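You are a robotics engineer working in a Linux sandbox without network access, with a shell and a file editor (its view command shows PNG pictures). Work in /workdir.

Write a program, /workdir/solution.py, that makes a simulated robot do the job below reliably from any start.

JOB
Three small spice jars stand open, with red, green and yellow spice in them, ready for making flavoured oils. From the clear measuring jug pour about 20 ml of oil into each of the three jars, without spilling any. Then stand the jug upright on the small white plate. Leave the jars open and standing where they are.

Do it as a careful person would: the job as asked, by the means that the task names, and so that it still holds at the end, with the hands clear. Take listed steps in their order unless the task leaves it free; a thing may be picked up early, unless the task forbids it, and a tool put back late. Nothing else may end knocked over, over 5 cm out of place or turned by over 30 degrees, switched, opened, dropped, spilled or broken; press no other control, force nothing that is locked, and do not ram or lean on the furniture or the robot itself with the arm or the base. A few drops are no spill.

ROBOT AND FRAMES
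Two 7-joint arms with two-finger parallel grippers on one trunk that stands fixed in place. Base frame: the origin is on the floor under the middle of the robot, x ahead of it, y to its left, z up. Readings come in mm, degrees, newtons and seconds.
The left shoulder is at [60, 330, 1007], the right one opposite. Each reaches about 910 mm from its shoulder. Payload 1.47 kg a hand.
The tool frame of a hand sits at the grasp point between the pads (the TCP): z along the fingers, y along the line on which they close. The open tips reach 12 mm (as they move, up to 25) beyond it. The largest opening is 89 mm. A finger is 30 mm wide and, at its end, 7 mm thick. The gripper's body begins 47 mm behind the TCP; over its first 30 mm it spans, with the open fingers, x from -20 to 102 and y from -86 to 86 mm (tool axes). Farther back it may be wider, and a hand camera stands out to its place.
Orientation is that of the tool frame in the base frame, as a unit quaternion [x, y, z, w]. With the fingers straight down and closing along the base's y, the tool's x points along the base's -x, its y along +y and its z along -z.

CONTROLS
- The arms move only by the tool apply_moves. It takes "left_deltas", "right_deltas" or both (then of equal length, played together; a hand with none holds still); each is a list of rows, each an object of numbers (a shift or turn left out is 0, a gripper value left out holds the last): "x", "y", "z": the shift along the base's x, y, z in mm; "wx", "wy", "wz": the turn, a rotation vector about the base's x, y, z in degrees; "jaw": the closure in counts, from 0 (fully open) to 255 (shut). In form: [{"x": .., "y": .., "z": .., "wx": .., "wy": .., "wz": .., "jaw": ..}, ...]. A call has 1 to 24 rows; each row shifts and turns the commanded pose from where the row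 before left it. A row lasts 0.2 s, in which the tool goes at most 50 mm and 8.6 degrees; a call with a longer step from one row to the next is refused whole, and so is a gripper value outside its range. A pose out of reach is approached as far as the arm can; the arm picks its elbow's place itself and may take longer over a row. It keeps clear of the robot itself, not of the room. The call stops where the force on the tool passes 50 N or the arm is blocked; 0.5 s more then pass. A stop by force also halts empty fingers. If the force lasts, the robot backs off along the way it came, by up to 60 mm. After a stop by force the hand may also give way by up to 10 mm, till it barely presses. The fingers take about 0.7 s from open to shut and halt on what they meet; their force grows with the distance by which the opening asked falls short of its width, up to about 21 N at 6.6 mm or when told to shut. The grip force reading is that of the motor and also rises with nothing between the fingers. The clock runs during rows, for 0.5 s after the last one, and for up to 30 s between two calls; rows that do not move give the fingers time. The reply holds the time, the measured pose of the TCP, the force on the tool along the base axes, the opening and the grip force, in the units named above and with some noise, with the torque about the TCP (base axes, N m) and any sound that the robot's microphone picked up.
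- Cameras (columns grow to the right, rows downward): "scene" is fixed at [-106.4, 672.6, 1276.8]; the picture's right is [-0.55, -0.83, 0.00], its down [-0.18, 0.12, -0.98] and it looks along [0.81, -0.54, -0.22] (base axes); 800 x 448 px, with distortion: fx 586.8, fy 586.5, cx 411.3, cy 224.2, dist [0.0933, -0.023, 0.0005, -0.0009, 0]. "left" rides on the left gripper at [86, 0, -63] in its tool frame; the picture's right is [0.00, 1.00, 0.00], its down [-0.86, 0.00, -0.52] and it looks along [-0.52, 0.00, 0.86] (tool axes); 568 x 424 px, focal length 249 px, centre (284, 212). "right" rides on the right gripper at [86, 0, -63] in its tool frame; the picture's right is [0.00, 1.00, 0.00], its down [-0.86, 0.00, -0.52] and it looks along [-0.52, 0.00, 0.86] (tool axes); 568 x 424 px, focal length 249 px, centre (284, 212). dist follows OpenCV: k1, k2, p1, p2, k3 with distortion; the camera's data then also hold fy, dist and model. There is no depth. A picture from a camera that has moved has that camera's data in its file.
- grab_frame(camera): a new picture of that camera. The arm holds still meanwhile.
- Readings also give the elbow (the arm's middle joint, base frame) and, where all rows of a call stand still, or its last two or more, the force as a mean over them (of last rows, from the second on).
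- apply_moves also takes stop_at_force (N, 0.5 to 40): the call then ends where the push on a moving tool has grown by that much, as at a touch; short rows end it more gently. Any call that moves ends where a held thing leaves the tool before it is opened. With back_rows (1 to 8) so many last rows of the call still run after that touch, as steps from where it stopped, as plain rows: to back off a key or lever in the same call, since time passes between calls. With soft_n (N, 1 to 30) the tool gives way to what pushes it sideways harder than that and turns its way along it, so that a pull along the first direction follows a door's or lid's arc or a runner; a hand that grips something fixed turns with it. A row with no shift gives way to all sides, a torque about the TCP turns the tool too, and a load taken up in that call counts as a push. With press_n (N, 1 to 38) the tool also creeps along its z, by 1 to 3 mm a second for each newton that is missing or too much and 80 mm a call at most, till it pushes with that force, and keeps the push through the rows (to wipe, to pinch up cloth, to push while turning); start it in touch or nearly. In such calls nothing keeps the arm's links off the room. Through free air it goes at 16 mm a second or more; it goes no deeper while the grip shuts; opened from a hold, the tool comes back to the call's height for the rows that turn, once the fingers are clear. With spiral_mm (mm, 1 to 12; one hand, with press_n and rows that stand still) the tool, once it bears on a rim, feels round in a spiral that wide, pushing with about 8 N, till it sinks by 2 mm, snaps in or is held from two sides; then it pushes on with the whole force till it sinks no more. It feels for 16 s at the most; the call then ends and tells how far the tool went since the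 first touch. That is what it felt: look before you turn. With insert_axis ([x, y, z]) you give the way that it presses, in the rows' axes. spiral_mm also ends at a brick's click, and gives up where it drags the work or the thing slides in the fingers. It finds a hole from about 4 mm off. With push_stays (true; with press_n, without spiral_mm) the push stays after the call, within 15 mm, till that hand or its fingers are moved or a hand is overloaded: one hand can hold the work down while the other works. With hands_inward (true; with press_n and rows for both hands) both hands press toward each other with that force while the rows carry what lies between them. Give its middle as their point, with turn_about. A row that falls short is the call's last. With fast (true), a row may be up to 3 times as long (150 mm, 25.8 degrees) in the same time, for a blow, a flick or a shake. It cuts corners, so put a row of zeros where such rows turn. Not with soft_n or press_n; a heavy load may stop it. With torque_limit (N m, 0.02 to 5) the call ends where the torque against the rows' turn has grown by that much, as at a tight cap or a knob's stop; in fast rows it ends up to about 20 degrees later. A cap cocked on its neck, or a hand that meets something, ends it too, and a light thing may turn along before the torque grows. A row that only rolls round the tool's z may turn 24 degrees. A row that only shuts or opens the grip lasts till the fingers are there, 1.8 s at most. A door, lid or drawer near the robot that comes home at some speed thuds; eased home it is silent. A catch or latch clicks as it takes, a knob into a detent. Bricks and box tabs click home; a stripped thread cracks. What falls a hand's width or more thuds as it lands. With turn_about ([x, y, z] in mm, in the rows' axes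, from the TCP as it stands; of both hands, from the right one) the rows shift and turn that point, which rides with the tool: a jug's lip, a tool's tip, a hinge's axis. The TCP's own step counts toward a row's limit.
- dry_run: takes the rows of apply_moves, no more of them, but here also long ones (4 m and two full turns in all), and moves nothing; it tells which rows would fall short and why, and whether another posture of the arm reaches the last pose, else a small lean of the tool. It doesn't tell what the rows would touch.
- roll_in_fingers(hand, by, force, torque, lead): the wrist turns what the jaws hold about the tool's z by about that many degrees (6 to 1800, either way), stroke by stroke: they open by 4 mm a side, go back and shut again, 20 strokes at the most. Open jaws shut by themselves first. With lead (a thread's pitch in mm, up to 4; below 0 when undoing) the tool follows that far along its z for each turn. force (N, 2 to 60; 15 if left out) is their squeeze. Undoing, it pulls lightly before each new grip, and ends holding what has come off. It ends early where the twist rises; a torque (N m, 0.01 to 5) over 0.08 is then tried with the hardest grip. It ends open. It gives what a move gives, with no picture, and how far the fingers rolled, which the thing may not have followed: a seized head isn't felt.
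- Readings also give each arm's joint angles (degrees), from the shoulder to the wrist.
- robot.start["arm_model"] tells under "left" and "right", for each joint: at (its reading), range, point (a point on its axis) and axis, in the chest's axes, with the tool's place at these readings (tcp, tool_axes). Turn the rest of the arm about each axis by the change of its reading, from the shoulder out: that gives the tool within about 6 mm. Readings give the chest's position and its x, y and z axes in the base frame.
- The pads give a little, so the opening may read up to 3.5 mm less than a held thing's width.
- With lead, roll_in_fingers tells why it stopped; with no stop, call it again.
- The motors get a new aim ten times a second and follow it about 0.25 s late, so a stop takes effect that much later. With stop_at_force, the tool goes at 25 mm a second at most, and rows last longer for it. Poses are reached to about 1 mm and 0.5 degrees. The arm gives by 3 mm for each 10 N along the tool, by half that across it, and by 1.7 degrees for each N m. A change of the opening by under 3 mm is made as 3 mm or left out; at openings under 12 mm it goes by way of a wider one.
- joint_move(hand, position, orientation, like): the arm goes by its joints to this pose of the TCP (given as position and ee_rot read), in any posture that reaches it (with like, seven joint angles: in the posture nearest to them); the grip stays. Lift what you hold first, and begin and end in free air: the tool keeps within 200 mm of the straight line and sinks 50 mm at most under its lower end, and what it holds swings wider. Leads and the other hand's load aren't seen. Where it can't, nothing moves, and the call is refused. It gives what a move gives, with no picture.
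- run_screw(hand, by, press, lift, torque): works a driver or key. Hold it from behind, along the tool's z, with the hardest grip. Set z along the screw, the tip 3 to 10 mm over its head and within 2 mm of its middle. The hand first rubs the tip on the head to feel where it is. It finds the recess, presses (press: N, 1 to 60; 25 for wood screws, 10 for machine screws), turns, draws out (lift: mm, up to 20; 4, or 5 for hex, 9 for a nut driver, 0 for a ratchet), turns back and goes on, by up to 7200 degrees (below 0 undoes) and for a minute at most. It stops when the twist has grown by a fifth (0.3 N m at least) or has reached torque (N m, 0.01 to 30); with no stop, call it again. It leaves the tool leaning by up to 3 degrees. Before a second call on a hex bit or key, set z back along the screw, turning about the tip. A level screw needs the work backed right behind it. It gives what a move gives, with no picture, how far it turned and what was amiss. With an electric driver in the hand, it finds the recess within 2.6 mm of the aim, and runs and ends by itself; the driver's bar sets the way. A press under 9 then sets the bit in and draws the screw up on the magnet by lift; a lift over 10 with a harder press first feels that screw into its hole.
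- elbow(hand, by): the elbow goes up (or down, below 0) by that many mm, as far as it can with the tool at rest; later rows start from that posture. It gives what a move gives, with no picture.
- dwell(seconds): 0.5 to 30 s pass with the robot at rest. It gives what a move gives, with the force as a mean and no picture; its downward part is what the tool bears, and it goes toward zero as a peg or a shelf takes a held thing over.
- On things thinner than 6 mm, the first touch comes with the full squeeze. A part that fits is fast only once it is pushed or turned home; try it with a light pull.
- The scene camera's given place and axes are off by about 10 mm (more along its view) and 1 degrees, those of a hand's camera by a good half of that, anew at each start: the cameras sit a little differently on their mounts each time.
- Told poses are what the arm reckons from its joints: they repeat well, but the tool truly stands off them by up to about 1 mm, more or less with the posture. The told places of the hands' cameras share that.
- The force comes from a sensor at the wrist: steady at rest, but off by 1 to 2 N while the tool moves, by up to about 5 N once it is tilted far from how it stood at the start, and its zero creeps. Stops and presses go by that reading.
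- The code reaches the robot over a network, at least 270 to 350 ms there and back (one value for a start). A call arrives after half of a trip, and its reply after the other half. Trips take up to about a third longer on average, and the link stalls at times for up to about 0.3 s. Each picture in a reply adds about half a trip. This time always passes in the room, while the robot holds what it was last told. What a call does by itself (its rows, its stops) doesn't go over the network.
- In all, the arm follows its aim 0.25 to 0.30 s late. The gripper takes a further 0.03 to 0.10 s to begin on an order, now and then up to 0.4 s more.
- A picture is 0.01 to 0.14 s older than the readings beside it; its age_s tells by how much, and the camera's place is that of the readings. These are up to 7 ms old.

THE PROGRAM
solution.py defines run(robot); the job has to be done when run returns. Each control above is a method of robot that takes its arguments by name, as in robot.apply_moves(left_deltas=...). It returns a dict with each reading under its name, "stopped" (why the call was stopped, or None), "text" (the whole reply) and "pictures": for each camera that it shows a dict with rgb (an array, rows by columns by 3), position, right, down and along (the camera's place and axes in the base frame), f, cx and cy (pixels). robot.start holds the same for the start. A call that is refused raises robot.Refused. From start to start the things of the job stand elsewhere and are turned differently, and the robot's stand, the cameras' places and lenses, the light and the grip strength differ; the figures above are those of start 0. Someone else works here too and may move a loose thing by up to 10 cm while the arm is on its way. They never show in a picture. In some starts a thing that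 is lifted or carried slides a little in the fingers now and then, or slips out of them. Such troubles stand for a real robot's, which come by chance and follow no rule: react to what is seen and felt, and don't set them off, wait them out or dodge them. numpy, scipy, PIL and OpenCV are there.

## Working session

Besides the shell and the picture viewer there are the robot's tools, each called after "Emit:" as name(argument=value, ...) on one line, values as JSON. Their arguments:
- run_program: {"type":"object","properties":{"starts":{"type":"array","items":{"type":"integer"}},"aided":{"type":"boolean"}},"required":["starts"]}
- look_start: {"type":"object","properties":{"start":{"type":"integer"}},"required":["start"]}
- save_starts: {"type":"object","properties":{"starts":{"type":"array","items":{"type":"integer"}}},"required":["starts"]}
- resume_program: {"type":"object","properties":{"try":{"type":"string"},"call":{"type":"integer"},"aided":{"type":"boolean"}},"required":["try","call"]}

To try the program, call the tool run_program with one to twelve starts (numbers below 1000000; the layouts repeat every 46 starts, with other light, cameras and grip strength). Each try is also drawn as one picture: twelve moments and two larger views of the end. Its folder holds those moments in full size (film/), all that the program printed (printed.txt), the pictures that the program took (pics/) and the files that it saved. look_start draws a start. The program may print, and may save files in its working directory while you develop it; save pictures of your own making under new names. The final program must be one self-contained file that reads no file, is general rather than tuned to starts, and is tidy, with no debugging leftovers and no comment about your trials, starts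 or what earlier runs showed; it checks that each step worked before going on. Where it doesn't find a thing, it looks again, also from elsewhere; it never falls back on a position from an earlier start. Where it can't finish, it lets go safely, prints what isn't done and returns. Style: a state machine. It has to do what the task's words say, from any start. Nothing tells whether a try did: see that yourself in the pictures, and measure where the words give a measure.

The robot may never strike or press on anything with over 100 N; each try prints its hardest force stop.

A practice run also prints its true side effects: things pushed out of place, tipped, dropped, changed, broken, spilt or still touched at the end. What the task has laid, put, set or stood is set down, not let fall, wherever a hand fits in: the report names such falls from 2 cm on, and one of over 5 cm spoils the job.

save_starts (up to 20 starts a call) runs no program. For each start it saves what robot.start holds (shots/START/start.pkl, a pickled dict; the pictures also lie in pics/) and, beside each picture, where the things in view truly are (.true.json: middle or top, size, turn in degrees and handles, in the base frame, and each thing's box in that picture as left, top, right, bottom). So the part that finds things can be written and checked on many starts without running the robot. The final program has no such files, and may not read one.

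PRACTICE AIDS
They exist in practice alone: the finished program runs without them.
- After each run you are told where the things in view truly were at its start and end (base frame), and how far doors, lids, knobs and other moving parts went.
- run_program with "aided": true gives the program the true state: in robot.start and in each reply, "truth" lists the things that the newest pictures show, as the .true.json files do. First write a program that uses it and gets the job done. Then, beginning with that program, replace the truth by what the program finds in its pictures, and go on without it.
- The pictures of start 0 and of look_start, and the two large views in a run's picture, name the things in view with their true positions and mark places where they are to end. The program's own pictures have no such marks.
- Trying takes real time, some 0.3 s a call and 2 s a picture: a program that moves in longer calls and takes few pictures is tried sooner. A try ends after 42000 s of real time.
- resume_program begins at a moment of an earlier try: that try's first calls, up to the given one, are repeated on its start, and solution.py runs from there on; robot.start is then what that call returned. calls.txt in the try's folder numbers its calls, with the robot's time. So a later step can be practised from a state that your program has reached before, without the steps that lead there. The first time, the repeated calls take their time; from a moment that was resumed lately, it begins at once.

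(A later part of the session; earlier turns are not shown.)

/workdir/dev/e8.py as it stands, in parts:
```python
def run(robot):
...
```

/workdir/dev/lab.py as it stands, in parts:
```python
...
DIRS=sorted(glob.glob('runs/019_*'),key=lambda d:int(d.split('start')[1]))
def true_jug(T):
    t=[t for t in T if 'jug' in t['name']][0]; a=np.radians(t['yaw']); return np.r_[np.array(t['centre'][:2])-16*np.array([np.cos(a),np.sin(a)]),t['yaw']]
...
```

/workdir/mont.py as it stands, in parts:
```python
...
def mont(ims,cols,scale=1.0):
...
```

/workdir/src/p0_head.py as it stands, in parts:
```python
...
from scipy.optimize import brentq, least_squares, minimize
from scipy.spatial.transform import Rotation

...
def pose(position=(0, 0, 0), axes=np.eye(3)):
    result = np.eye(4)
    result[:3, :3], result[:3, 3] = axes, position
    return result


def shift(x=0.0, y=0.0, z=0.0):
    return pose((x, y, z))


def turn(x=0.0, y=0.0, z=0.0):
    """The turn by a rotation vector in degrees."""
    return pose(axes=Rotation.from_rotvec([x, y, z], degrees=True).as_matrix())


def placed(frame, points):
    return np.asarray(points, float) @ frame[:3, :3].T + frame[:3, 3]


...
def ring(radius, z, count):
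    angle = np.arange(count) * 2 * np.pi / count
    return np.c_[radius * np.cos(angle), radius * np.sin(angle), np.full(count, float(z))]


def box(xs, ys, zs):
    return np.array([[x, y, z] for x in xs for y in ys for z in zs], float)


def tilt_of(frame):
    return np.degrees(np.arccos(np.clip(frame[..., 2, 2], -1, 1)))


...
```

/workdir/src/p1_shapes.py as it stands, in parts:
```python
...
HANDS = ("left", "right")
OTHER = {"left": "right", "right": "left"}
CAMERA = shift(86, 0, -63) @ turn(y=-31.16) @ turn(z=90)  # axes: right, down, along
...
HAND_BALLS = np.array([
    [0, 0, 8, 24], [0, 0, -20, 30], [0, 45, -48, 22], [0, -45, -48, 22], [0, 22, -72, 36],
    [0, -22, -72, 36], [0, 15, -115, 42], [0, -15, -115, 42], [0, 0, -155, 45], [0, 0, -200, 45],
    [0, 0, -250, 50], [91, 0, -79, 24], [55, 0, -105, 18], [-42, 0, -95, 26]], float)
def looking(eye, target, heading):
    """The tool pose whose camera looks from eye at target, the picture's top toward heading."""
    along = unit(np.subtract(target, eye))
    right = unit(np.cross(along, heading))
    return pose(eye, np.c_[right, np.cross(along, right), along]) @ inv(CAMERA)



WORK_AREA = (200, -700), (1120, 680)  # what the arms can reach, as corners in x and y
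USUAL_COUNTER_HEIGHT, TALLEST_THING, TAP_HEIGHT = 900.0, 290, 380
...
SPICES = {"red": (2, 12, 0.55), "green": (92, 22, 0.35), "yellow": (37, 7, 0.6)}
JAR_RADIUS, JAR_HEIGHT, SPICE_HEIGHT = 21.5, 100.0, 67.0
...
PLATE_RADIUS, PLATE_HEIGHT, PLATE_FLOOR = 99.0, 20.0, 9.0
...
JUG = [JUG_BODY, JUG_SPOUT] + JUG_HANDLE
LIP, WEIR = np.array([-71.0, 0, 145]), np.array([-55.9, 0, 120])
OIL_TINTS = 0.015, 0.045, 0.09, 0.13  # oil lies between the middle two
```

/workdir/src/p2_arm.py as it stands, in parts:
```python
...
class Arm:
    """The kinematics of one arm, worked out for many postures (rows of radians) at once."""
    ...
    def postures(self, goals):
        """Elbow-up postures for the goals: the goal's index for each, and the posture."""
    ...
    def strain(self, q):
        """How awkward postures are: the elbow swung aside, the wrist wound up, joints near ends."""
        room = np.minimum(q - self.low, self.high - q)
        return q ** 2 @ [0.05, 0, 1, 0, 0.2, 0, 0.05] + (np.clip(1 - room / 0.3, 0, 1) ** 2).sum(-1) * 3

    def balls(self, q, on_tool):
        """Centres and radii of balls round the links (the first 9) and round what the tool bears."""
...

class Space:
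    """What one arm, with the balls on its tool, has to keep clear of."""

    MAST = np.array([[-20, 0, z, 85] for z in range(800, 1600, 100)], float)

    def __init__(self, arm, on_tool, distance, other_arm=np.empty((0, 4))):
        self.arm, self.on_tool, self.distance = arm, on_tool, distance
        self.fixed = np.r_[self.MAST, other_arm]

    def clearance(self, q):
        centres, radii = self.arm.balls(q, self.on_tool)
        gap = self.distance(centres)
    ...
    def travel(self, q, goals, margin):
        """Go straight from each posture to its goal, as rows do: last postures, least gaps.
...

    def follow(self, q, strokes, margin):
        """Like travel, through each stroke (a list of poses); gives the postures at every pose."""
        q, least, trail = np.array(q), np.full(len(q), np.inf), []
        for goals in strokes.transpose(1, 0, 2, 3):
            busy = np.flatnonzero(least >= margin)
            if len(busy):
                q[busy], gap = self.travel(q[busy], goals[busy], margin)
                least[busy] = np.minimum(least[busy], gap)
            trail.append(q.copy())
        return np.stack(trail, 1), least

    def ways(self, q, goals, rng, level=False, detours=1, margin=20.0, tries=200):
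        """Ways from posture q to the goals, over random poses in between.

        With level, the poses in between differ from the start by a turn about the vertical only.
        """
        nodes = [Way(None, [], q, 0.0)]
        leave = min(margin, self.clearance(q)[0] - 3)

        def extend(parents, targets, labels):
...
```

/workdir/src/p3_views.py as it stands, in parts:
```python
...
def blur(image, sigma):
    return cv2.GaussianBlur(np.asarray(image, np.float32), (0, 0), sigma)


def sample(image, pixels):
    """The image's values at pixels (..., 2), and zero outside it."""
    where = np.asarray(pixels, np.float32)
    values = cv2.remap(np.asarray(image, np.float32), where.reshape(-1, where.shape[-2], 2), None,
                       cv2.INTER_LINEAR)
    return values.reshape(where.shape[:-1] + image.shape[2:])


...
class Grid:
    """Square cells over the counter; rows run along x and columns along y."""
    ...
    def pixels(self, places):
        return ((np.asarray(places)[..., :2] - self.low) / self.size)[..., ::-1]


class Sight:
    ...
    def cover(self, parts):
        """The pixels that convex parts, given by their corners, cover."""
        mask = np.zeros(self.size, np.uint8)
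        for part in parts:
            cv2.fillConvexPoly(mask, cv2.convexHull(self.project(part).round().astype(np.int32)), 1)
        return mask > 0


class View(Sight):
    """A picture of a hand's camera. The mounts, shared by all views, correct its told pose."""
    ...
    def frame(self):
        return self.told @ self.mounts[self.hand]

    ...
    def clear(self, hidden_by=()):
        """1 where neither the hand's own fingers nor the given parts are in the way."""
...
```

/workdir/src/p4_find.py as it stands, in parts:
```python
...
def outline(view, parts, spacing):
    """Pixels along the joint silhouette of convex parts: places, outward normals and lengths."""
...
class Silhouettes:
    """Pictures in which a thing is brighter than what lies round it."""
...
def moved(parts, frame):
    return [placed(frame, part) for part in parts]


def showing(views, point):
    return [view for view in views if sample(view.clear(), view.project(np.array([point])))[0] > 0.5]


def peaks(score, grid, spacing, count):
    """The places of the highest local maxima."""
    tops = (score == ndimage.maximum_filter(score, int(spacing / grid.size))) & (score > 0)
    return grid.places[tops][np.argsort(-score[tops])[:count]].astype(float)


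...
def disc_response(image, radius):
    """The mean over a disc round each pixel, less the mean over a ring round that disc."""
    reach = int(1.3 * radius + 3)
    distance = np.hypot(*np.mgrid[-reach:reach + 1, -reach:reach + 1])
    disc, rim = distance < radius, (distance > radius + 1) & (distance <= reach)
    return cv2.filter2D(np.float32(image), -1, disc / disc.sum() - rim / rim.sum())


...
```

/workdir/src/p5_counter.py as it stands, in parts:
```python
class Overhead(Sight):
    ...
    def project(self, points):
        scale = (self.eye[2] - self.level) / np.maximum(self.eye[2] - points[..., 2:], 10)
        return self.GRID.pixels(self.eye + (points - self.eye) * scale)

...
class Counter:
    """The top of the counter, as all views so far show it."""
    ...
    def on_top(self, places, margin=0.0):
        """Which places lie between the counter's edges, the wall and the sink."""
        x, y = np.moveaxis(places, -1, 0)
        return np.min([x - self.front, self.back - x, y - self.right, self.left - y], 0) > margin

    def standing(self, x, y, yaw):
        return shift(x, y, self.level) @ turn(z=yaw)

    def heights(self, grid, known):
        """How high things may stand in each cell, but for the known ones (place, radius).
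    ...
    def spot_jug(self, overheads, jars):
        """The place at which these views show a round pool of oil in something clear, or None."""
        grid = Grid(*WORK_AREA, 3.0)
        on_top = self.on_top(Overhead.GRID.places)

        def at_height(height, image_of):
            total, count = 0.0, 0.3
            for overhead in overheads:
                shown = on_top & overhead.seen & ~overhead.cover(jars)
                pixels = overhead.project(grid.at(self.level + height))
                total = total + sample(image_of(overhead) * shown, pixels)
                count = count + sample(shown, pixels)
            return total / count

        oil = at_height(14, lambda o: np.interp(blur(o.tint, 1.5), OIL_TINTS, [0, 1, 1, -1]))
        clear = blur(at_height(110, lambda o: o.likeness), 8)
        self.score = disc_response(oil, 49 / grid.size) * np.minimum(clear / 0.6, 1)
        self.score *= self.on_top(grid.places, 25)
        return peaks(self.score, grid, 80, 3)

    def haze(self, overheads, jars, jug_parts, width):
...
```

View /workdir/v/a.png

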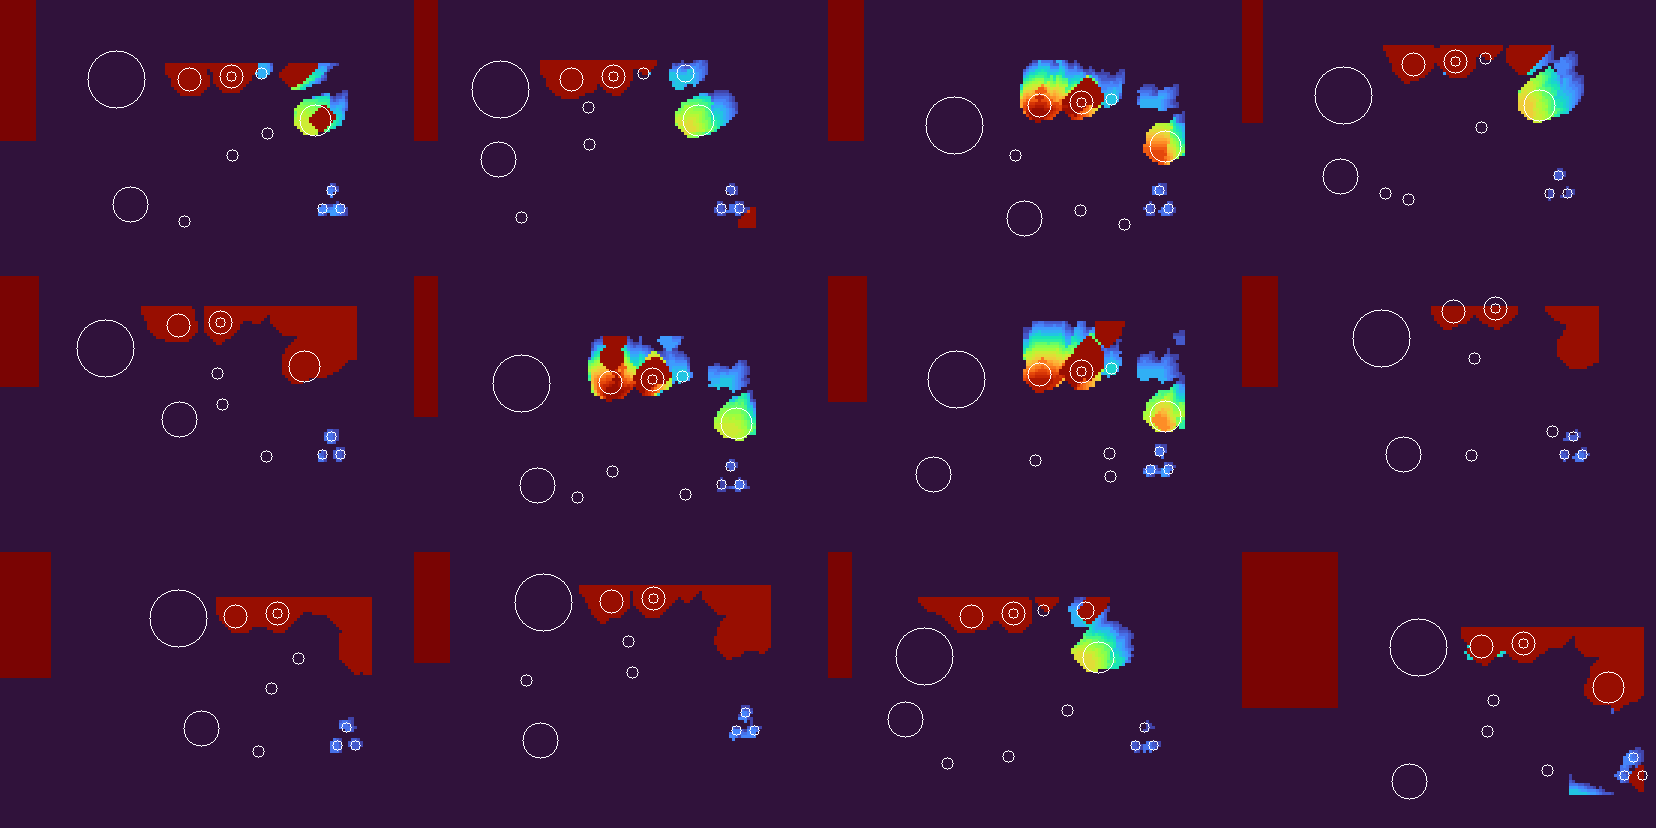

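```bash
cd /workdir
python - <<'E'
s=open('src/p5_counter.py').read()
s=s.replace('''        self.score = disc_response(oil, 49 / grid.size) * np.minimum(clear / 0.6, 1)
        self.score *= self.on_top(grid.places, 25)
        return peaks(self.score, grid, 80, 3)
''','''        score = disc_response(oil, 49 / grid.size) * np.minimum(clear / 0.6, 1)
        return next(iter(peaks(score * self.on_top(grid.places, 25) - 0.3, grid, 80, 1)), None)
''')
s=s.replace("clear = blur(at_height(110, lambda o: o.likeness), 8)","clear = 1 - blur(at_height(110, lambda o: 1 - o.likeness), 8)")
open('src/p5_counter.py','w').write(s)
s=open('src/p1_shapes.py').read()
s=s.replace('OIL_TINTS =','''JUG_BALLS = np.concatenate([ring(43 + 0.058 * z, z, 8) for z in (9, 52, 94, 136)]
                           + [[[0, 0, 12], [-60, 0, 135], [96, 0, 40], [96, 0, 127]]])
JUG_BALLS = np.c_[JUG_BALLS, np.full(len(JUG_BALLS), 14)]
OIL_TINTS =''')
s+='''# The tool in the jug's frame: from either side, a finger inside the handle, the camera on top.
GRIPS = [shift(96.5, 0, 88) @ turn(z=side) @ turn(y=-115) @ shift(z=-16) for side in (90, -90)]
SAG = shift(96.5, 0, 88) @ turn(y=-1.9) @ shift(-96.5, 0, -88)  # of the lifted jug in the pads

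DOSE = 20.0  # ml
POUR_TILTS = 0, 20, 40, 52, 58, 62, 72, 82
LIP_HEIGHTS = 185, 160, 105, 50, 25, 12, 12, 12  # over the jar's mouth, at these tilts


def oil_volume(tilt, front=WEIR[2]):
    """The ml in the tilted jug when the oil has crept up the wall to that height."""
    z = np.arange(2.75, LIP[2], 0.5)
    radius = inner_radius(z)
    surface = (front - z) / np.tan(np.radians(tilt)) - inner_radius(front)
    angle = np.arccos(np.clip(-surface / radius, -1, 1))
    return (radius ** 2 * (angle - np.sin(2 * angle) / 2)).sum() * 0.5 / 1000


def brim_tilt(volume):
    """The tilt at which that much oil is just about to run."""
    return brentq(lambda tilt: oil_volume(tilt) - np.clip(volume, 1, 600), 20, 89)


def pouring(mouth, heading, tilt):
    """The pose of the jug with its lip over a jar's mouth and its handle toward the heading."""
    lip = mouth + [0, 0, np.interp(tilt, POUR_TILTS, LIP_HEIGHTS)]
    return shift(*lip) @ turn(z=heading) @ turn(y=-tilt) @ shift(*-LIP)

'''
s=s.replace('def oil_volume','def inner_radius(z):\n    return 49.3 + 0.055 * z\n\n\ndef oil_volume')
open('src/p1_shapes.py','w').write(s)
E
cat > src/p6_plan.py <<'E'

# ---------------------------------------------------------------------------------- planning

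class Room:
    """Where everything stands, and how far points are from it."""

    def __init__(self, counter, jars, plate, jug_place):
        self.counter, self.level = counter, counter.level
        self.jars, self.plate = jars, plate
        self.jug = counter.standing(*jug_place, 0)  # None while a hand holds it
        self.grid = Grid(*WORK_AREA, 10.0)
        known = [(place, 45) for place in jars.values()] + [(plate, 115), (jug_place, 85)]
        self.heights = counter.heights(self.grid, known)
        empty = np.arange(1, 500, 10) > self.heights[..., None]
        self.field = ndimage.distance_transform_edt(empty, sampling=10)
        self.wall = max(counter.back, plate[0] + PLATE_RADIUS)

    def mouth(self, colour):
        return np.r_[self.jars[colour], self.level + JAR_HEIGHT]

    def jar_parts(self):
        jar = np.r_[ring(JAR_RADIUS + 3, 0, 12), ring(JAR_RADIUS + 3, JAR_HEIGHT, 12)]
        return [jar + [*place, self.level] for place in self.jars.values()]

    def to_things(self, points, but=None):
        """The distance to the wall, the clutter and the jars, but for the jar of one colour."""
        cells = (points - [*self.grid.low, self.level]) / 10
        gap = ndimage.map_coordinates(self.field, np.moveaxis(cells, -1, 0), order=1, mode="nearest")
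        for colour in self.jars.keys() - {but}:
            off = points - self.mouth(colour)
            beside = np.hypot(off[..., 0], off[..., 1]) - JAR_RADIUS
            gap = np.minimum(gap, np.hypot(np.maximum(beside, 0), np.maximum(off[..., 2], 0)))
        return np.minimum(gap, self.wall - points[..., 0])

    def distance(self, floor, but=None):
        """The distance function, with all up to that height over the counter taken as solid."""
        def to_anything(points):
            over = np.maximum(points[..., 2] - self.level - floor, self.counter.front - points[..., 0])
            return np.minimum(over, self.to_things(points, but))

        return to_anything

    def aloft(self):
        """The distance function for long ways: they pass over loose things wherever these are."""
        return self.distance(JAR_HEIGHT + 5 if self.jug is None else LIP[2])

    def free_places(self):
        """Places on the bare counter with room for the jug."""
        places = self.grid.places[::6, ::6].reshape(-1, 2).astype(float)
        gap = self.to_things(np.c_[places, np.full(len(places), self.level)])
        gap = np.minimum(gap, norm(places - self.plate, axis=1) - PLATE_RADIUS + 30)
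        return places[self.counter.on_top(places, 90) & (gap > 115)]


def unknown_room(points):
    """The distance to wherever things may stand, as long as nothing has been seen."""
    x, y, z = np.moveaxis(points, -1, 0) - np.reshape([0, 0, USUAL_COUNTER_HEIGHT], (3, 1, 1))
    low, tall = np.maximum(z - 180, 250 - x), np.maximum(z - TALLEST_THING, 650 - x)
    return np.min([low, tall, np.max([z - TAP_HEIGHT, 560 - x, 420 - y], 0), 870 - x], 0)


def with_jug(held):
    """The balls round a hand that holds the jug at that pose in its tool frame."""
    return np.r_[HAND_BALLS, np.c_[placed(held, JUG_BALLS[:, :3]), JUG_BALLS[:, 3]]]


def grasp_stroke(jug, grip):
    """The tool's poses from over the standing jug to its handle, and up with it."""
    tool = jug @ grip
    before = tool @ shift(z=-60)
    return np.array([shift(z=100) @ before, before, tool, shift(z=150) @ tool])


def pour_stroke(mouth, heading, held):
    return np.array([pouring(mouth, heading, tilt) @ inv(held) for tilt in POUR_TILTS])


def watch_stroke(mouth, bearing, slope, roll):
    """The tool's poses from over a place to that place, from which it sees the jar's mouth."""
    eye = mouth + placed(turn(z=bearing) @ turn(y=-slope), [205, 0, 0])
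    tool = looking(eye, mouth - [0, 0, JAR_HEIGHT - 10], [0, 0, 1])
    tool = tool @ CAMERA @ turn(z=roll) @ inv(CAMERA)
    return np.array([shift(z=60) @ tool, tool])


def feasible(space, strokes):
    """Which strokes the arm could follow at all: their indices, its postures, and the costs."""
    index, q = space.arm.postures(strokes[:, 0])
    if not len(index):
        return index, np.empty((0, strokes.shape[1], 7)), np.empty(0)
    trails, costs = space.rate(q, strokes[index])
    good = np.isfinite(costs)
    return index[good], trails[good], costs[good]


def least_costs(space, strokes):
    index, _, costs = feasible(space, strokes)
    least = np.full(len(strokes), np.inf)
    np.minimum.at(least, index, costs)
    return least


Pour = namedtuple("Pour", "cost heading watch holder_balls watcher_balls")


class Planner:
    """Tells which hand can do what, with which grip."""

    HEADINGS = np.arange(0.0, 360, 15)
    WATCHES = np.array([(bearing, slope, roll) for bearing in HEADINGS for slope in (40, 54)
                        for roll in (-35, 0, 35)])

    def __init__(self, arms, room):
        self.arms, self.room = arms, room
        self.watch_plans = {}

    def space(self, hand, on_tool=HAND_BALLS, but=None):
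        return Space(self.arms[hand], on_tool, self.room.distance(PLATE_HEIGHT, but))

    def watches(self, hand, colour):
        key = hand, colour, str(self.room.jars)
        if key not in self.watch_plans:
            strokes = np.array([watch_stroke(self.room.mouth(colour), *w) for w in self.WATCHES])
            self.watch_plans[key] = feasible(self.space(hand), strokes)
        return self.watch_plans[key]

    def pours(self, hand, held, colour):
        """Ways to pour into a jar while the other hand watches, the best first."""
        load, result = with_jug(held), []
        strokes = np.array([pour_stroke(self.room.mouth(colour), a, held) for a in self.HEADINGS])
        watch, watch_trails, watch_costs = self.watches(OTHER[hand], colour)
        if not len(watch):
            return []
        bearings, slopes, rolls = self.WATCHES[watch].T
        theirs, their_radii = self.arms[OTHER[hand]].balls(watch_trails[:, -1], HAND_BALLS)
        for k, trail, cost in zip(*feasible(self.space(hand, load, colour), strokes)):
            mine = self.arms[hand].ball_list(trail, load)
            aside = np.abs((bearings - self.HEADINGS[k]) % 360 - 180)
            costs = cost + watch_costs + (aside / 45) ** 2 + (slopes < 50) * 0.5 + np.abs(rolls) / 70
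            for w in [w for w in np.argsort(costs) if aside[w] <= 75][:12]:
                gaps = cdist(mine[:, :3], theirs[w]) - mine[:, 3:] - their_radii
                if gaps.min() > 30:
                    result.append(Pour(costs[w], self.HEADINGS[k], tuple(self.WATCHES[watch[w]]),
                                       mine, np.c_[theirs[w], their_radii]))
                    break
        return sorted(result, key=lambda pour: pour.cost)

    def stands(self, places, height=0.0):
        """Poses of the jug at these places in which it touches nothing."""
        jugs = np.array([shift(z=height) @ self.room.counter.standing(*place, yaw)
                         for place in places for yaw in self.HEADINGS[::1 + (len(places) > 1)]])
        centres = np.array([placed(jug, JUG_BALLS[:, :3]) for jug in jugs]).reshape(-1, len(JUG_BALLS), 3)
        return jugs[(self.room.to_things(centres) - JUG_BALLS[:, 3]).min(1) > 12]

    def grasp_costs(self, hand, grip, jugs):
        return least_costs(self.space(hand), np.array([grasp_stroke(jug, grip) for jug in jugs]))

    def uses(self, colours):
        """For each hand and grip, how much of what is left to do it gets done."""
        result = []
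        for hand in HANDS:
            for grip in GRIPS:
                use = sum(bool(self.pours(hand, inv(grip) @ SAG, colour)) for colour in colours)
                on_plate = self.stands([self.room.plate], PLATE_FLOOR)
                if use == len(colours) and len(on_plate):
                    use += np.isfinite(self.grasp_costs(hand, grip, on_plate)).any()
                result.append((hand, grip, use))
        return result

E
python - <<'E'
s=open('src/p2_arm.py').read()
a=s.index('    def follow('); b=s.index('    def ways(')
s=s[:a]+'''    def rate(self, q, strokes, margin=12.0):
        """Follow each stroke (a list of poses) from its posture: the postures passed, the cost.

        The cost grows with strain and with nearness to things, and is infinite where it fails.
        """
        q, least, trail = np.array(q), self.clearance(q), []
        for goals in strokes.transpose(1, 0, 2, 3):
            busy = np.flatnonzero(least >= margin)
            if len(busy):
                q[busy], gap = self.travel(q[busy], goals[busy], margin)
                least[busy] = np.minimum(least[busy], gap)
            trail.append(q.copy())
        trails = np.stack(trail, 1)
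        cost = self.arm.strain(trails).max(1) + np.clip(40 - least, 0, 40) / 20
        return trails, np.where(least >= margin, cost, np.inf)

'''+s[b:]
s=s.replace('''

class Space:''','''
    def ball_list(self, q, on_tool):
        centres, radii = self.balls(q, on_tool)
        return np.c_[centres.reshape(-1, 3), np.tile(radii, len(centres))]


class Space:''')
open('src/p2_arm.py','w').write(s)
s=open('src/p0_head.py').read()
s=s.replace('from scipy.spatial.transform','from scipy.spatial.distance import cdist\nfrom scipy.spatial.transform')
open('src/p0_head.py','w').write(s)
E
cat > t15.py <<'E'
exec(open('dev/lab.py').read())
print(GRIPS[0].round(2),[round(oil_volume(t+.4)) for t in(69.95,72.26,74.74,78.45)],brim_tilt(200))
for d in DIRS:
    S,J,z,T=load(d); tj=true_jug(T); st=pickle.load(open('shots/%s/start.pkl'%d[14:],'rb'))
    R=Room(Counter(S,z),dict(zip(SPICES,[np.array(t['centre'][:2]) for t in T if t['name']=='spice jar'])),[np.array(t['centre'][:2]) for t in T if 'plate' in t['name']][0],tj[:2])
    P=Planner({h:Arm(st,h) for h in HANDS},R); t0=time.time(); print(d[14:],len(R.free_places()),end=' ')
    for h in HANDS:
        for g in GRIPS:
            print(h[0],'G%.1f'%P.grasp_costs(h,g,[R.counter.standing(*tj)])[0],' '.join('%d:%.1f'%(len(p),p[0].cost) if p else '-' for p in [P.pours(h,inv(g)@SAG,c) for c in SPICES]),'P%.1f'%P.grasp_costs(h,g,P.stands([R.plate],9)).min(),end=' | ')
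    print(round(time.time()-t0,1))
E
python t15.py
```

```text
[[-0.   -1.   -0.   96.5 ]
 [-0.42  0.   -0.91 14.5 ]
 [ 0.91  0.   -0.42 94.76]
 [ 0.    0.    0.    1.  ]] [124, 98, 74, 42] 64.25194024302886
1 26 l G0.9 10:1.1 21:1.0 1:1.8 P0.4 | l Ginf 4:3.1 23:0.8 - P0.6 | r Ginf 6:3.8 22:0.8 - Pinf | r Ginf 6:1.1 12:1.3 2:3.1 Pinf | 1.2
5 25 l Ginf 21:1.2 - 7:1.2 P0.5 | l G0.6 5:2.2 - 4:3.3 P0.6 | r Ginf 2:1.4 - 2:3.2 Pinf | r Ginf 6:1.4 - 12:1.1 Pinf | 1.0
8 13 l Ginf 6:1.3 11:1.2 4:2.5 P0.5 | l Ginf 14:1.3 5:3.1 1:1.4 P0.2 | r Ginf 21:1.3 4:3.1 7:2.8 P0.2 | r Ginf 17:1.0 8:1.0 16:1.2 P0.9 | 1.2
11 19 l Ginf 20:1.0 4:2.2 7:1.2 P0.5 | l G0.6 9:1.3 22:1.6 - P0.5 | r Ginf 9:3.1 14:1.0 2:4.7 Pinf | r Ginf 2:2.7 9:1.2 4:1.5 Pinf | 1.1
13 18 l G0.7 7:1.2 6:1.5 8:1.1 P0.5 | l Ginf 1:6.3 - 6:1.8 P0.5 | r G1.0 - - 15:1.9 Pinf | r Ginf 10:1.2 2:1.7 19:1.0 Pinf | 1.0
16 16 l Ginf 24:1.0 12:1.1 2:1.8 P0.5 | l Ginf 25:1.2 19:2.0 9:1.1 P0.6 | r Ginf 15:0.8 17:1.3 14:1.3 Pinf | r Ginf 3:3.0 13:1.0 24:1.1 Pinf | 1.3
23 12 l G0.4 12:1.1 - 4:1.0 P0.5 | l G0.5 18:1.3 4:1.8 - P0.5 | r G0.7 19:1.3 9:1.6 - Pinf | r Ginf 16:0.9 15:1.0 4:1.9 Pinf | 1.2
28 28 l Ginf 2:5.1 12:1.0 3:1.3 P0.1 | l G1.1 - 15:1.3 - P0.1 | r Ginf - 17:1.3 3:4.7 Pinf | r G5.5 7:2.0 16:0.7 8:1.2 Pinf | 1.0
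31 30 l G0.5 5:1.2 7:1.0 - P0.3 | l Ginf 11:1.3 - - P0.4 | r Ginf 13:1.3 - - Pinf | r G0.6 22:1.0 6:1.2 - Pinf | 1.0
32 18 l G0.8 6:1.7 - 9:1.1 P1.2 | l Ginf - - - P0.8 | r Ginf - - 2:8.8 Pinf | r Ginf 1:4.3 5:2.3 11:1.2 Pinf | 0.9
44 15 l G0.9 25:1.0 21:1.1 10:0.7 P0.5 | l Ginf 7:1.7 22:0.8 8:2.3 P0.5 | r Ginf 6:1.3 20:0.9 7:2.3 Pinf | r Ginf 7:1.4 13:1.2 10:1.0 Pinf | 1.2
45 20 l G0.6 7:1.1 5:1.2 6:1.5 P0.5 | l Ginf 6:2.6 - 1:2.2 P0.6 | r Ginf 11:2.0 - 1:6.6 P0.4 | r G0.6 13:1.1 10:1.3 7:2.4 P0.6 | 1.2
```

```bash
cd /workdir
cat >> dev/lab.py <<'E'
def planner(n):
    d='runs/019_start%d'%n; S,J,z,T=load(d); tj=true_jug(T); st=pickle.load(open('shots/%d/start.pkl'%n,'rb'))
    R=Room(Counter(S,z),dict(zip(SPICES,[np.array(t['centre'][:2]) for t in T if t['name']=='spice jar'])),[np.array(t['centre'][:2]) for t in T if 'plate' in t['name']][0],tj[:2])
    R.jug=R.counter.standing(*tj); return Planner({h:Arm(st,h) for h in HANDS},R),R
E
cat > t16.py <<'E'
exec(open('dev/lab.py').read())
for n in (8,16):
    P,R=planner(n)
    for h in HANDS:
        for gi,g in enumerate(GRIPS):
            s=grasp_stroke(R.jug,g); A=P.arms[h]; i,q=A.postures(s); sp=P.space(h)
            c,r=A.balls(q,HAND_BALLS) if len(q) else (0,0)
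            print(n,h,gi,[(int(a),int(b),int(k)) for a,b,k in zip(i,sp.clearance(q),(sp.distance(c)-r).argmin(1))] if len(q) else None)
for n,c in ((5,'green'),(31,'yellow'),(32,'green')):
    P,R=planner(n); print(R.jars[c])
    for h in HANDS:
        print(n,h,'watch',np.unique(P.WATCHES[P.watches(h,c)[0]][:,0]))
        for gi,g in enumerate(GRIPS):
            held=inv(g)@SAG; print(n,h,gi,P.HEADINGS[np.isfinite(least_costs(P.space(h,with_jug(held),c),np.array([pour_stroke(R.mouth(c),a,held) for a in P.HEADINGS])))])
print(np.degrees(A.low),np.degrees(A.high))
E
python t16.py
```

```text
8 left 0 None
8 left 1 [(0, -99, 9), (0, -51, 9), (0, -36, 9), (0, -36, 9), (0, -53, 9), (1, -37, 9), (1, -34, 9), (1, -55, 9), (1, -58, 9), (2, 2, 9), (2, 17, 9), (2, -22, 9), (3, -82, 9), (3, -13, 9), (3, 8, 9)]
8 right 0 [(2, 30, 12), (2, 30, 12)]
8 right 1 [(0, -23, 1), (0, -1, 1), (0, -67, 1), (1, -1, 9), (1, -1, 9), (1, -75, 9), (1, -75, 9), (1, -75, 9), (2, 42, 9), (2, 42, 9), (2, 42, 9), (2, -16, 9), (3, 1, 1), (3, 46, 1), (3, -3, 1)]
16 left 0 [(2, 29, 9)]
16 left 1 [(0, 5, 9), (0, 63, 9), (0, 89, 9), (0, 89, 9), (0, 5, 9), (1, 10, 9), (1, 10, 9), (1, 4, 9), (2, -6, 11), (2, -6, 11), (2, -6, 11), (3, 1, 9), (3, 69, 9), (3, 123, 9), (3, 62, 9), (3, 58, 9)]
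16 right 0 None
16 right 1 [(0, -12, 9), (0, -8, 9), (0, -55, 9), (0, -33, 9), (1, -69, 9), (1, -12, 9), (1, -57, 9), (2, -84, 11), (2, -6, 11), (2, -29, 11), (3, -120, 1), (3, 19, 1), (3, -26, 1)]
[756.  94.]
5 left watch [ 90. 105. 120. 135. 150. 165. 180. 195. 210. 225. 240.]
5 left 0 []
5 left 1 [225. 240.]
5 right watch [150. 165. 180. 195. 210. 225. 240. 255. 270.]
5 right 0 []
5 right 1 []
[ 761. -319.]
31 left watch [105. 120. 135. 150. 165. 180.]
31 left 0 []
31 left 1 []
31 right watch [105. 120. 135. 150. 165. 180. 195. 210. 225. 240.]
31 right 0 [90.]
31 right 1 [210. 225.]
[817. -40.]
32 left watch [ 90. 105. 120. 135. 150. 165. 180. 195. 210.]
32 left 0 []
32 left 1 [240.]
32 right watch [135. 150. 165. 180. 195. 210. 225. 240. 255.]
32 right 0 [105. 120. 135.]
32 right 1 [255. 270.]
[-170. -111. -170.   36. -170.  -90. -170.] [170. 113. 170. 176. 170. 173. 170.]
```

```bash
cd /workdir; cat > t17.py <<'E'
exec(open('dev/lab.py').read())
out=[]
for n,c,h,gi,As in ((5,'green','left',0,(90,105,120,135,150)),(31,'yellow','right',1,(240,255,270,285)),(31,'yellow','right',0,(75,90,105,120,135)),(31,'yellow','left',0,(75,90,105,120))):
    P,R=planner(n); held=inv(GRIPS[gi])@SAG; B=with_jug(held)
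    for a in As:
        s=pour_stroke(R.mouth(c),a,held); g=np.array([R.to_things(placed(t,B[:,:3]),c)-B[:,3] for t in s]); k=np.unravel_index(g.argmin(),g.shape)
        print(n,h,gi,a,round(g.min()),POUR_TILTS[k[0]],k[1],placed(s[k[0]],B[k[1],:3]).round(),np.unique(P.arms[h].postures(s)[0]))
    S,J,z,T=load('runs/019_start%d'%n); G=Grid(R.jars[c]-250,R.jars[c]+250,1.1); 
    v=min(showing(S,R.mouth(c)),key=lambda v:norm(v.frame[:2,3]-R.jars[c])); im=np.uint8(sample(v.rgb[...,::-1],v.project(G.at(z))))
    H=sample(R.heights,R.grid.pixels(G.places)); im[cv2.Canny(np.uint8(H>100)*255,50,100)>0]=(0,255,255); out.append(im[::-1,::-1])
S,J,z,T=load('runs/019_start45'); v=J[2]; im=v.rgb[...,::-1].copy()
for x in (-20,60):
  for p in v.project(np.array([[x,0,zz] for zz in range(740,1300,50)])): cv2.circle(im,tuple(p.astype(int)),3,(0,0,255) if x<0 else (0,255,0))
cv2.imwrite('v/a.png',mont(out[:2]+[im],3))
E
python t17.py
```

```text
5 left 0 90 -14 0 20 [ 800.  165. 1060.] [0 1 2 3 4 5 6 7]
5 left 0 105 -14 52 44 [ 792.  156. 1111.] [0 1 2 3 4 5 6 7]
5 left 0 120 -14 82 44 [ 791.  136. 1092.] [0 1 2 3 4 5 6 7]
5 left 0 135 -3 82 44 [ 779.  143. 1092.] [0 1 2 3 4 5 6]
5 left 0 150 -2 62 25 [ 653.  116. 1013.] [0 1 2 3]
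31 right 1 240 4 62 16 [ 722. -474. 1019.] [0 1 2 3 4 5 6 7]
31 right 1 255 -14 40 15 [ 748. -487. 1075.] [0 1 2 3 4 5 6 7]
31 right 1 270 -29 20 1 [ 728. -491. 1187.] [0 1 2 3 4 5 6 7]
31 right 1 285 -36 0 4 [ 733. -524. 1173.] [0 1 2 3 4 5 6 7]
31 right 0 75 6 40 36 [ 830. -247. 1120.] [0 1 2 3 4 5 6 7]
31 right 0 90 24 0 44 [ 812. -248. 1184.] [0 1 2 3 4 5 6 7]
31 right 0 105 9 62 25 [ 704. -231. 1011.] [0 1 2 3 4 5 6 7]
31 right 0 120 -14 52 17 [ 668. -220. 1006.] [0 1 2 3 4 5 6 7]
31 right 0 135 -14 52 18 [ 673. -231.  996.] [0 1 2 3 4 5 6 7]
31 left 0 75 6 40 36 [ 830. -247. 1120.] []
31 left 0 90 24 0 44 [ 812. -248. 1184.] [0]
31 left 0 105 9 62 25 [ 704. -231. 1011.] []
31 left 0 120 -14 52 17 [ 668. -220. 1006.] []
```

View /workdir/v/a.png

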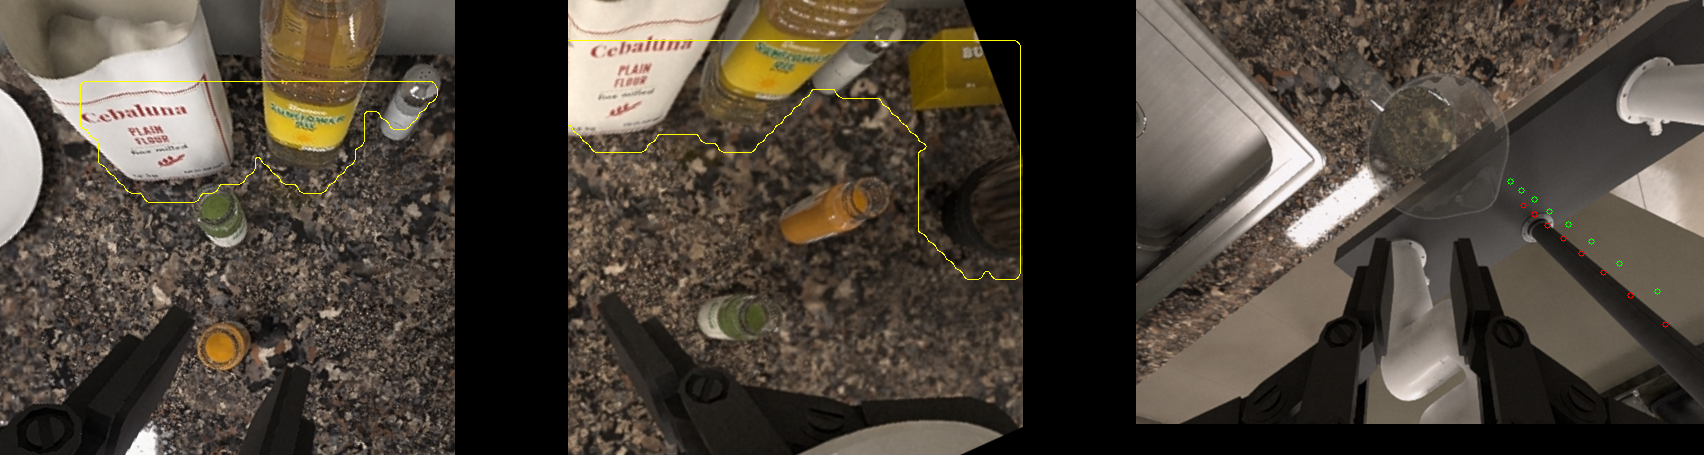

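```bash
cd /workdir; python - <<'E'
s=open('src/p2_arm.py').read()
s=s.replace("[[-20, 0, z, 85] for z in range(800, 1600, 100)]","[[-55, 0, z, 50] for z in range(820, 1600, 70)]")
open('src/p2_arm.py','w').write(s)
s=open('src/p1_shapes.py').read()
a=s.index("# The tool in the jug's frame"); b=s.index("DOSE =")
s=s[:a]+'''# A grip: the tool in the standing jug's frame, and the lifted jug, which sags, in the tool's.
# The handle is taken from either side, with one finger inside it. The rim is taken from above,
# only to bring the handle within reach.
Grip = namedtuple("Grip", "tool held by_handle")
BAR = shift(96.5, 0, 88)
GRIPS = [Grip(BAR @ tool, inv(tool) @ turn(y=-1.9) @ inv(BAR), True)
         for tool in (turn(z=side) @ turn(y=-115) @ shift(z=-16) for side in (90, -90))]
GRIPS += [Grip(tool, inv(tool), False)
          for tool in (turn(z=side) @ shift(58, 0, 137) @ turn(y=183) @ turn(z=roll)
                       for side in (90, -90) for roll in (90, -90))]

'''+s[b:]
open('src/p1_shapes.py','w').write(s)
s=open('src/p6_plan.py').read()
s=s.replace("self.field = ndimage.distance_transform_edt(empty, sampling=10)","self.field = ndimage.distance_transform_edt(empty, sampling=10) + 10  # the map errs wide")
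s=s.replace("    tool = jug @ grip\n","    tool = jug @ grip.tool\n")
s=s.replace("def watch_stroke(mouth, bearing, slope, roll):","def watch_stroke(mouth, bearing, slope, distance, roll):").replace("[205, 0, 0]","[distance, 0, 0]")
s=s.replace('''    WATCHES = np.array([(bearing, slope, roll) for bearing in HEADINGS for slope in (40, 54)
                        for roll in (-35, 0, 35)])''','''    WATCHES = np.array([(bearing, slope, distance, roll) for bearing in HEADINGS
                        for slope, distance in ((40, 205), (54, 205), (35, 280), (50, 280), (68, 250))
                        for roll in (-70, -35, 0, 35, 70)])''')
s=s.replace("bearings, slopes, rolls =","bearings, slopes, distances, rolls =")
s=s.replace('''        theirs, their''','''        watch_costs = watch_costs + np.abs(slopes - 50) / 25 + (distances - 205) / 50 + np.abs(rolls) / 70
        theirs, their''')
s=s.replace("(aside / 45) ** 2 + (slopes < 50) * 0.5 + np.abs(rolls) / 70","(aside / 45) ** 2").replace("[:12]:","[:40]:")
s=s.replace("for grip in GRIPS:\n                use = sum(bool(self.pours(hand, inv(grip) @ SAG, colour))","for grip in (grip for grip in GRIPS if grip.by_handle):\n                use = sum(bool(self.pours(hand, grip.held, colour))")
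open('src/p6_plan.py','w').write(s)
s=open('t15.py').read().replace("GRIPS[0].round(2),","").replace("for g in GRIPS:","print(np.round([P.grasp_costs(h,g,[R.counter.standing(*tj)])[0] for g in GRIPS[2:]],1).min(),end=' ')\n        for g in GRIPS[:2]:").replace("inv(g)@SAG","g.held")
open('t15.py','w').write(s)
E
python t15.py
cat > src/p7_watch.py <<'E'

# ------------------------------------------------------------------------- watching the spout

class Spout:
    """The tilted jug, in a view from where an earlier one shows the bare background."""

    HAND = [box((-22, 22), (-26, 26), (-20, 28)), box((-40, 40), (-70, 70), (-160, -28)),
            box((40, 112), (-26, 26), (-115, -52))]

    def __init__(self, view, background, tool, held):
        self.view, self.tool = view, tool
        self.clear = view.clear(moved(self.HAND, tool))
        change = view.tint - background.tint
        beside = (self.clear > 0) & ~view.cover(moved(JUG, tool @ held))
        self.change = change - np.median(change[beside])

    def fit(self, held):
        """The jug's pose in the tool's frame, given how it was held, and how clear its outline is."""
        def slid(x):
            return held @ BAR @ shift(*x[:3]) @ turn(x[3], 0, 0) @ inv(BAR)

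        def shape(x):
            return moved(JUG[:2], self.tool @ slid(x))

        def cost(x):
            return 0.004 * np.log1p((x / [0.7, 4, 4, 3]) ** 2).sum() + 0.001 * x[0] ** 2

        x, image = np.zeros(4), np.clip(self.change / 0.025, -0.3, 1)
        for width in (9.0, 4.0, 2.0):
            edges = Silhouettes([self.view], [image], [self.clear], width)
            x, contrast = edges.fit(shape, x, width * np.array([0.2, 0.7, 0.7, 0.5]), cost)
        self.x = x
        return slid(x), contrast

    def profile(self, jug, line):
        """How much greener it is along a line in the jug than to both sides of the line."""
        offsets = np.arange(-12, 12.5, 1.0)
        points = placed(jug, line[:, None] + offsets[:, None] * [0, 1, 0])
        return sample(self.change, self.view.project(points))

E
cat > t18.py <<'E'
exec(open('dev/lab.py').read())
L=pickle.load(open('runs/007_start7/log.pkl','rb')); c=np.load('c7.npy'); M={'right':pose(c[:3],Rotation.from_rotvec(c[3:6]).as_matrix())}
V={l['tag']:(View(l['pic'],'right',88.8,M),l) for l in L}; bg=V['lift2'][0]
held=inv(turn(z=90)@turn(y=-120)@shift(z=-13))@turn(y=-1.9)@inv(BAR); out=[]; pr=[]
for tag in 't40 t55 t62 t66 t68.0 t69.2 t69.6 t70.0 t70.4 t72.0 t73.6 hold'.split():
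    v,l=V[tag]; tool=pose(l['read']['left_position'],Rotation.from_quat(l['read']['left_ee_rot']).as_matrix()); t0=time.time()
    s=Spout(v,bg,tool,held); h2,_=s.fit(held@shift(0,8,12)); h,con=s.fit(held); jug=tool@h
    T=[t for t in l['truth'] if 'jug' in t['name']]
    print(tag,s.x.round(1),round(con,2),(placed(tool@h2,LIP)-placed(jug,LIP)).round(1),T and (placed(jug,[16,0,72.5])-T[0]['centre']).round(1),(placed(jug,LIP)-[664,57,1010]).round(1),round(tilt_of(jug),2),round(time.time()-t0,2))
    im=cv2.cvtColor(np.uint8(np.clip(70+s.change*2500,0,255)*(.5+.5*s.clear)),8)
    for p,n,w in zip(*outline(v,moved(JUG[:2],jug),6)):
        if w>0: cv2.circle(im,tuple(p.round().astype(int)),0,(0,0,255))
    out.append(im[:280,130:440])
    line=np.r_[[[-inner_radius(z),0,z] for z in range(40,120)],np.linspace(WEIR,LIP,30)]
    pr.append(np.uint8(np.clip(40+s.profile(jug,line)*2000,0,255)))
cv2.imwrite('v/a.png',mont([mont(out,6),mont(pr,12,5)],1))
E
python t18.py
```

```text
[124, 98, 74, 42] 64.25194024302886
1 28 0.0 l G0.4 10:1.3 29:1.1 5:1.8 P0.4 | l Ginf 6:2.4 26:1.0 - P0.6 | inf r Ginf 11:3.4 25:1.0 2:6.0 Pinf | r Ginf 6:1.3 23:1.3 6:2.5 Pinf | 2.1
5 26 0.0 l Ginf 24:1.3 - 9:1.4 P0.5 | l G0.6 10:2.2 - 11:3.3 P0.6 | inf r Ginf 2:1.6 - 4:3.3 Pinf | r Ginf 10:1.3 - 14:1.2 Pinf | 2.0
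8 15 0.1 l Ginf 10:1.2 14:1.3 4:2.3 P0.5 | l G1.4 16:1.5 7:3.0 1:1.5 P0.2 | 0.1 r Ginf 27:1.5 8:3.2 7:2.9 P0.2 | r G0.7 20:1.1 8:1.2 20:1.4 P0.9 | 2.3
11 20 0.0 l Ginf 22:1.1 5:2.4 8:1.4 P0.5 | l G0.6 9:1.5 29:1.8 - P0.5 | inf r Ginf 9:2.8 16:1.2 5:3.9 Pinf | r Ginf 2:2.8 12:1.3 8:1.6 Pinf | 2.1
13 19 inf l G0.7 10:1.3 6:1.6 11:1.2 P0.5 | l Ginf 2:5.1 - 6:2.0 P0.5 | inf r G1.0 3:5.0 - 20:2.1 Pinf | r Ginf 15:1.3 4:1.9 20:1.1 Pinf | 1.8
16 17 0.1 l Ginf 34:1.2 14:1.3 7:1.3 P0.5 | l Ginf 30:1.3 23:2.1 10:1.2 P0.6 | inf r Ginf 19:1.0 17:1.1 19:1.4 Pinf | r Ginf 5:2.0 19:1.1 29:1.1 Pinf | 2.4
23 13 0.0 l G0.4 13:1.2 2:1.9 8:1.0 P0.5 | l G0.5 23:1.5 4:2.0 - P0.5 | inf r G0.7 26:1.5 14:1.8 - Pinf | r Ginf 17:1.1 22:1.1 5:2.0 Pinf | 2.2
28 30 0.0 l Ginf 2:4.7 12:1.1 6:1.5 P0.1 | l G1.1 - 16:1.5 4:6.9 P0.1 | inf r Ginf - 22:1.5 5:4.0 Pinf | r G5.5 7:1.9 17:0.9 14:1.3 Pinf | 1.8
31 31 0.1 l G0.5 10:1.2 9:1.2 - P0.3 | l Ginf 13:1.5 3:6.7 - P0.4 | 0.0 r Ginf 18:1.5 2:5.3 - Pinf | r G0.6 25:1.1 9:1.4 3:4.6 Pinf | 1.8
32 20 0.1 l G0.8 13:1.8 - 10:1.3 P1.2 | l Ginf - - - P0.8 | inf r Ginf - - 5:5.0 Pinf | r Ginf 1:4.4 5:2.0 12:1.3 Pinf | 1.6
44 19 0.1 l G0.9 27:1.1 25:1.1 10:0.9 P0.5 | l Ginf 12:1.8 27:1.0 10:2.4 P0.5 | inf r Ginf 6:1.5 26:1.0 11:2.3 Pinf | r Ginf 12:1.5 17:1.1 15:1.2 Pinf | 2.3
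45 21 0.0 l G0.6 8:1.3 6:1.3 9:1.4 P0.5 | l Ginf 9:2.0 - 2:1.8 P0.6 | 0.1 r Ginf 17:1.9 - 2:4.1 P0.4 | r G0.6 18:1.3 11:1.3 14:1.8 P0.6 | 2.3
t40 [ 0.2  6.3  3.2 -0.2] 0.05 [-1.8 -5.7  6.8] [-8.7 -0.2  3.2] [ -6.3  -0.7 117.3] 40.27 0.13
t55 [-0.  -8.  -8.4  0.3] 0.08 [-0.1  0.1 -0.1] [ 6.5  6.1 -4.6] [ 8.6  6.7 63.8] 55.46 0.14
t62 [-0.6 -2.6  1.5  0.6] 0.21 [ 0.2 -1.   0.8] [-0.1 -1.7  0. ] [ 3.3 -1.8 28.6] 62.33 0.13
t66 [ 0.  -3.3  1.7  0.2] 0.26 [-0. -0.  0.] [ 0.2 -1.4  0.6] [ 2.9 -1.  11.7] 66.53 0.13
t68.0 [ 0.4 -2.8  1.5  0.7] 0.25 [-0.1 -0.1  0. ] [-0.3 -1.   1. ] [ 3.5 -0.9 11.5] 68.58 0.12
t69.2 [ 0.4 -3.1  1.5  0.5] 0.26 [ 0.  -0.2  0. ] [ 0.2 -1.1  1.4] [ 2.9 -1.  11.1] 69.64 0.12
t69.6 [ 0.1 -3.3  1.4  0.7] 0.27 [ 0.1 -0.2  0.1] [ 0.2 -1.3  0.9] [ 3.4 -0.8 10.8] 70.06 0.12
t70.0 [ 0.1 -2.8  1.2  1.3] 0.26 [-0.3  0.1 -0. ] [-0.3 -1.4  1.2] [ 3.3 -0.4 11.1] 70.65 0.12
t70.4 [ 0.1 -3.2  1.1  0.6] 0.26 [ 0.1 -0.4  0.3] [ 0.  -1.4  1. ] [ 3.1 -0.7 10.9] 71.23 0.13
t72.0 [ 0.3 -3.2  1.2  0.4] 0.24 [-0.  -0.2  0. ] [ 0.1 -0.8  0.6] [ 3.2 -0.6 11.2] 72.6 0.13
t73.6 [ 0.3 -3.   1.1  0.3] 0.24 [ 0.  -0.2  0.1] [ 0.5 -1.1  0.7] [ 3.1 -0.6 11.1] 73.96 0.12
hold [ 0.3 -2.9  1.3  0.8] 0.24 [ 0.1 -0.1  0. ] [ 0.2 -1.3  0.8] [ 3.4 -0.8 11.2] 73.96 0.12
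```

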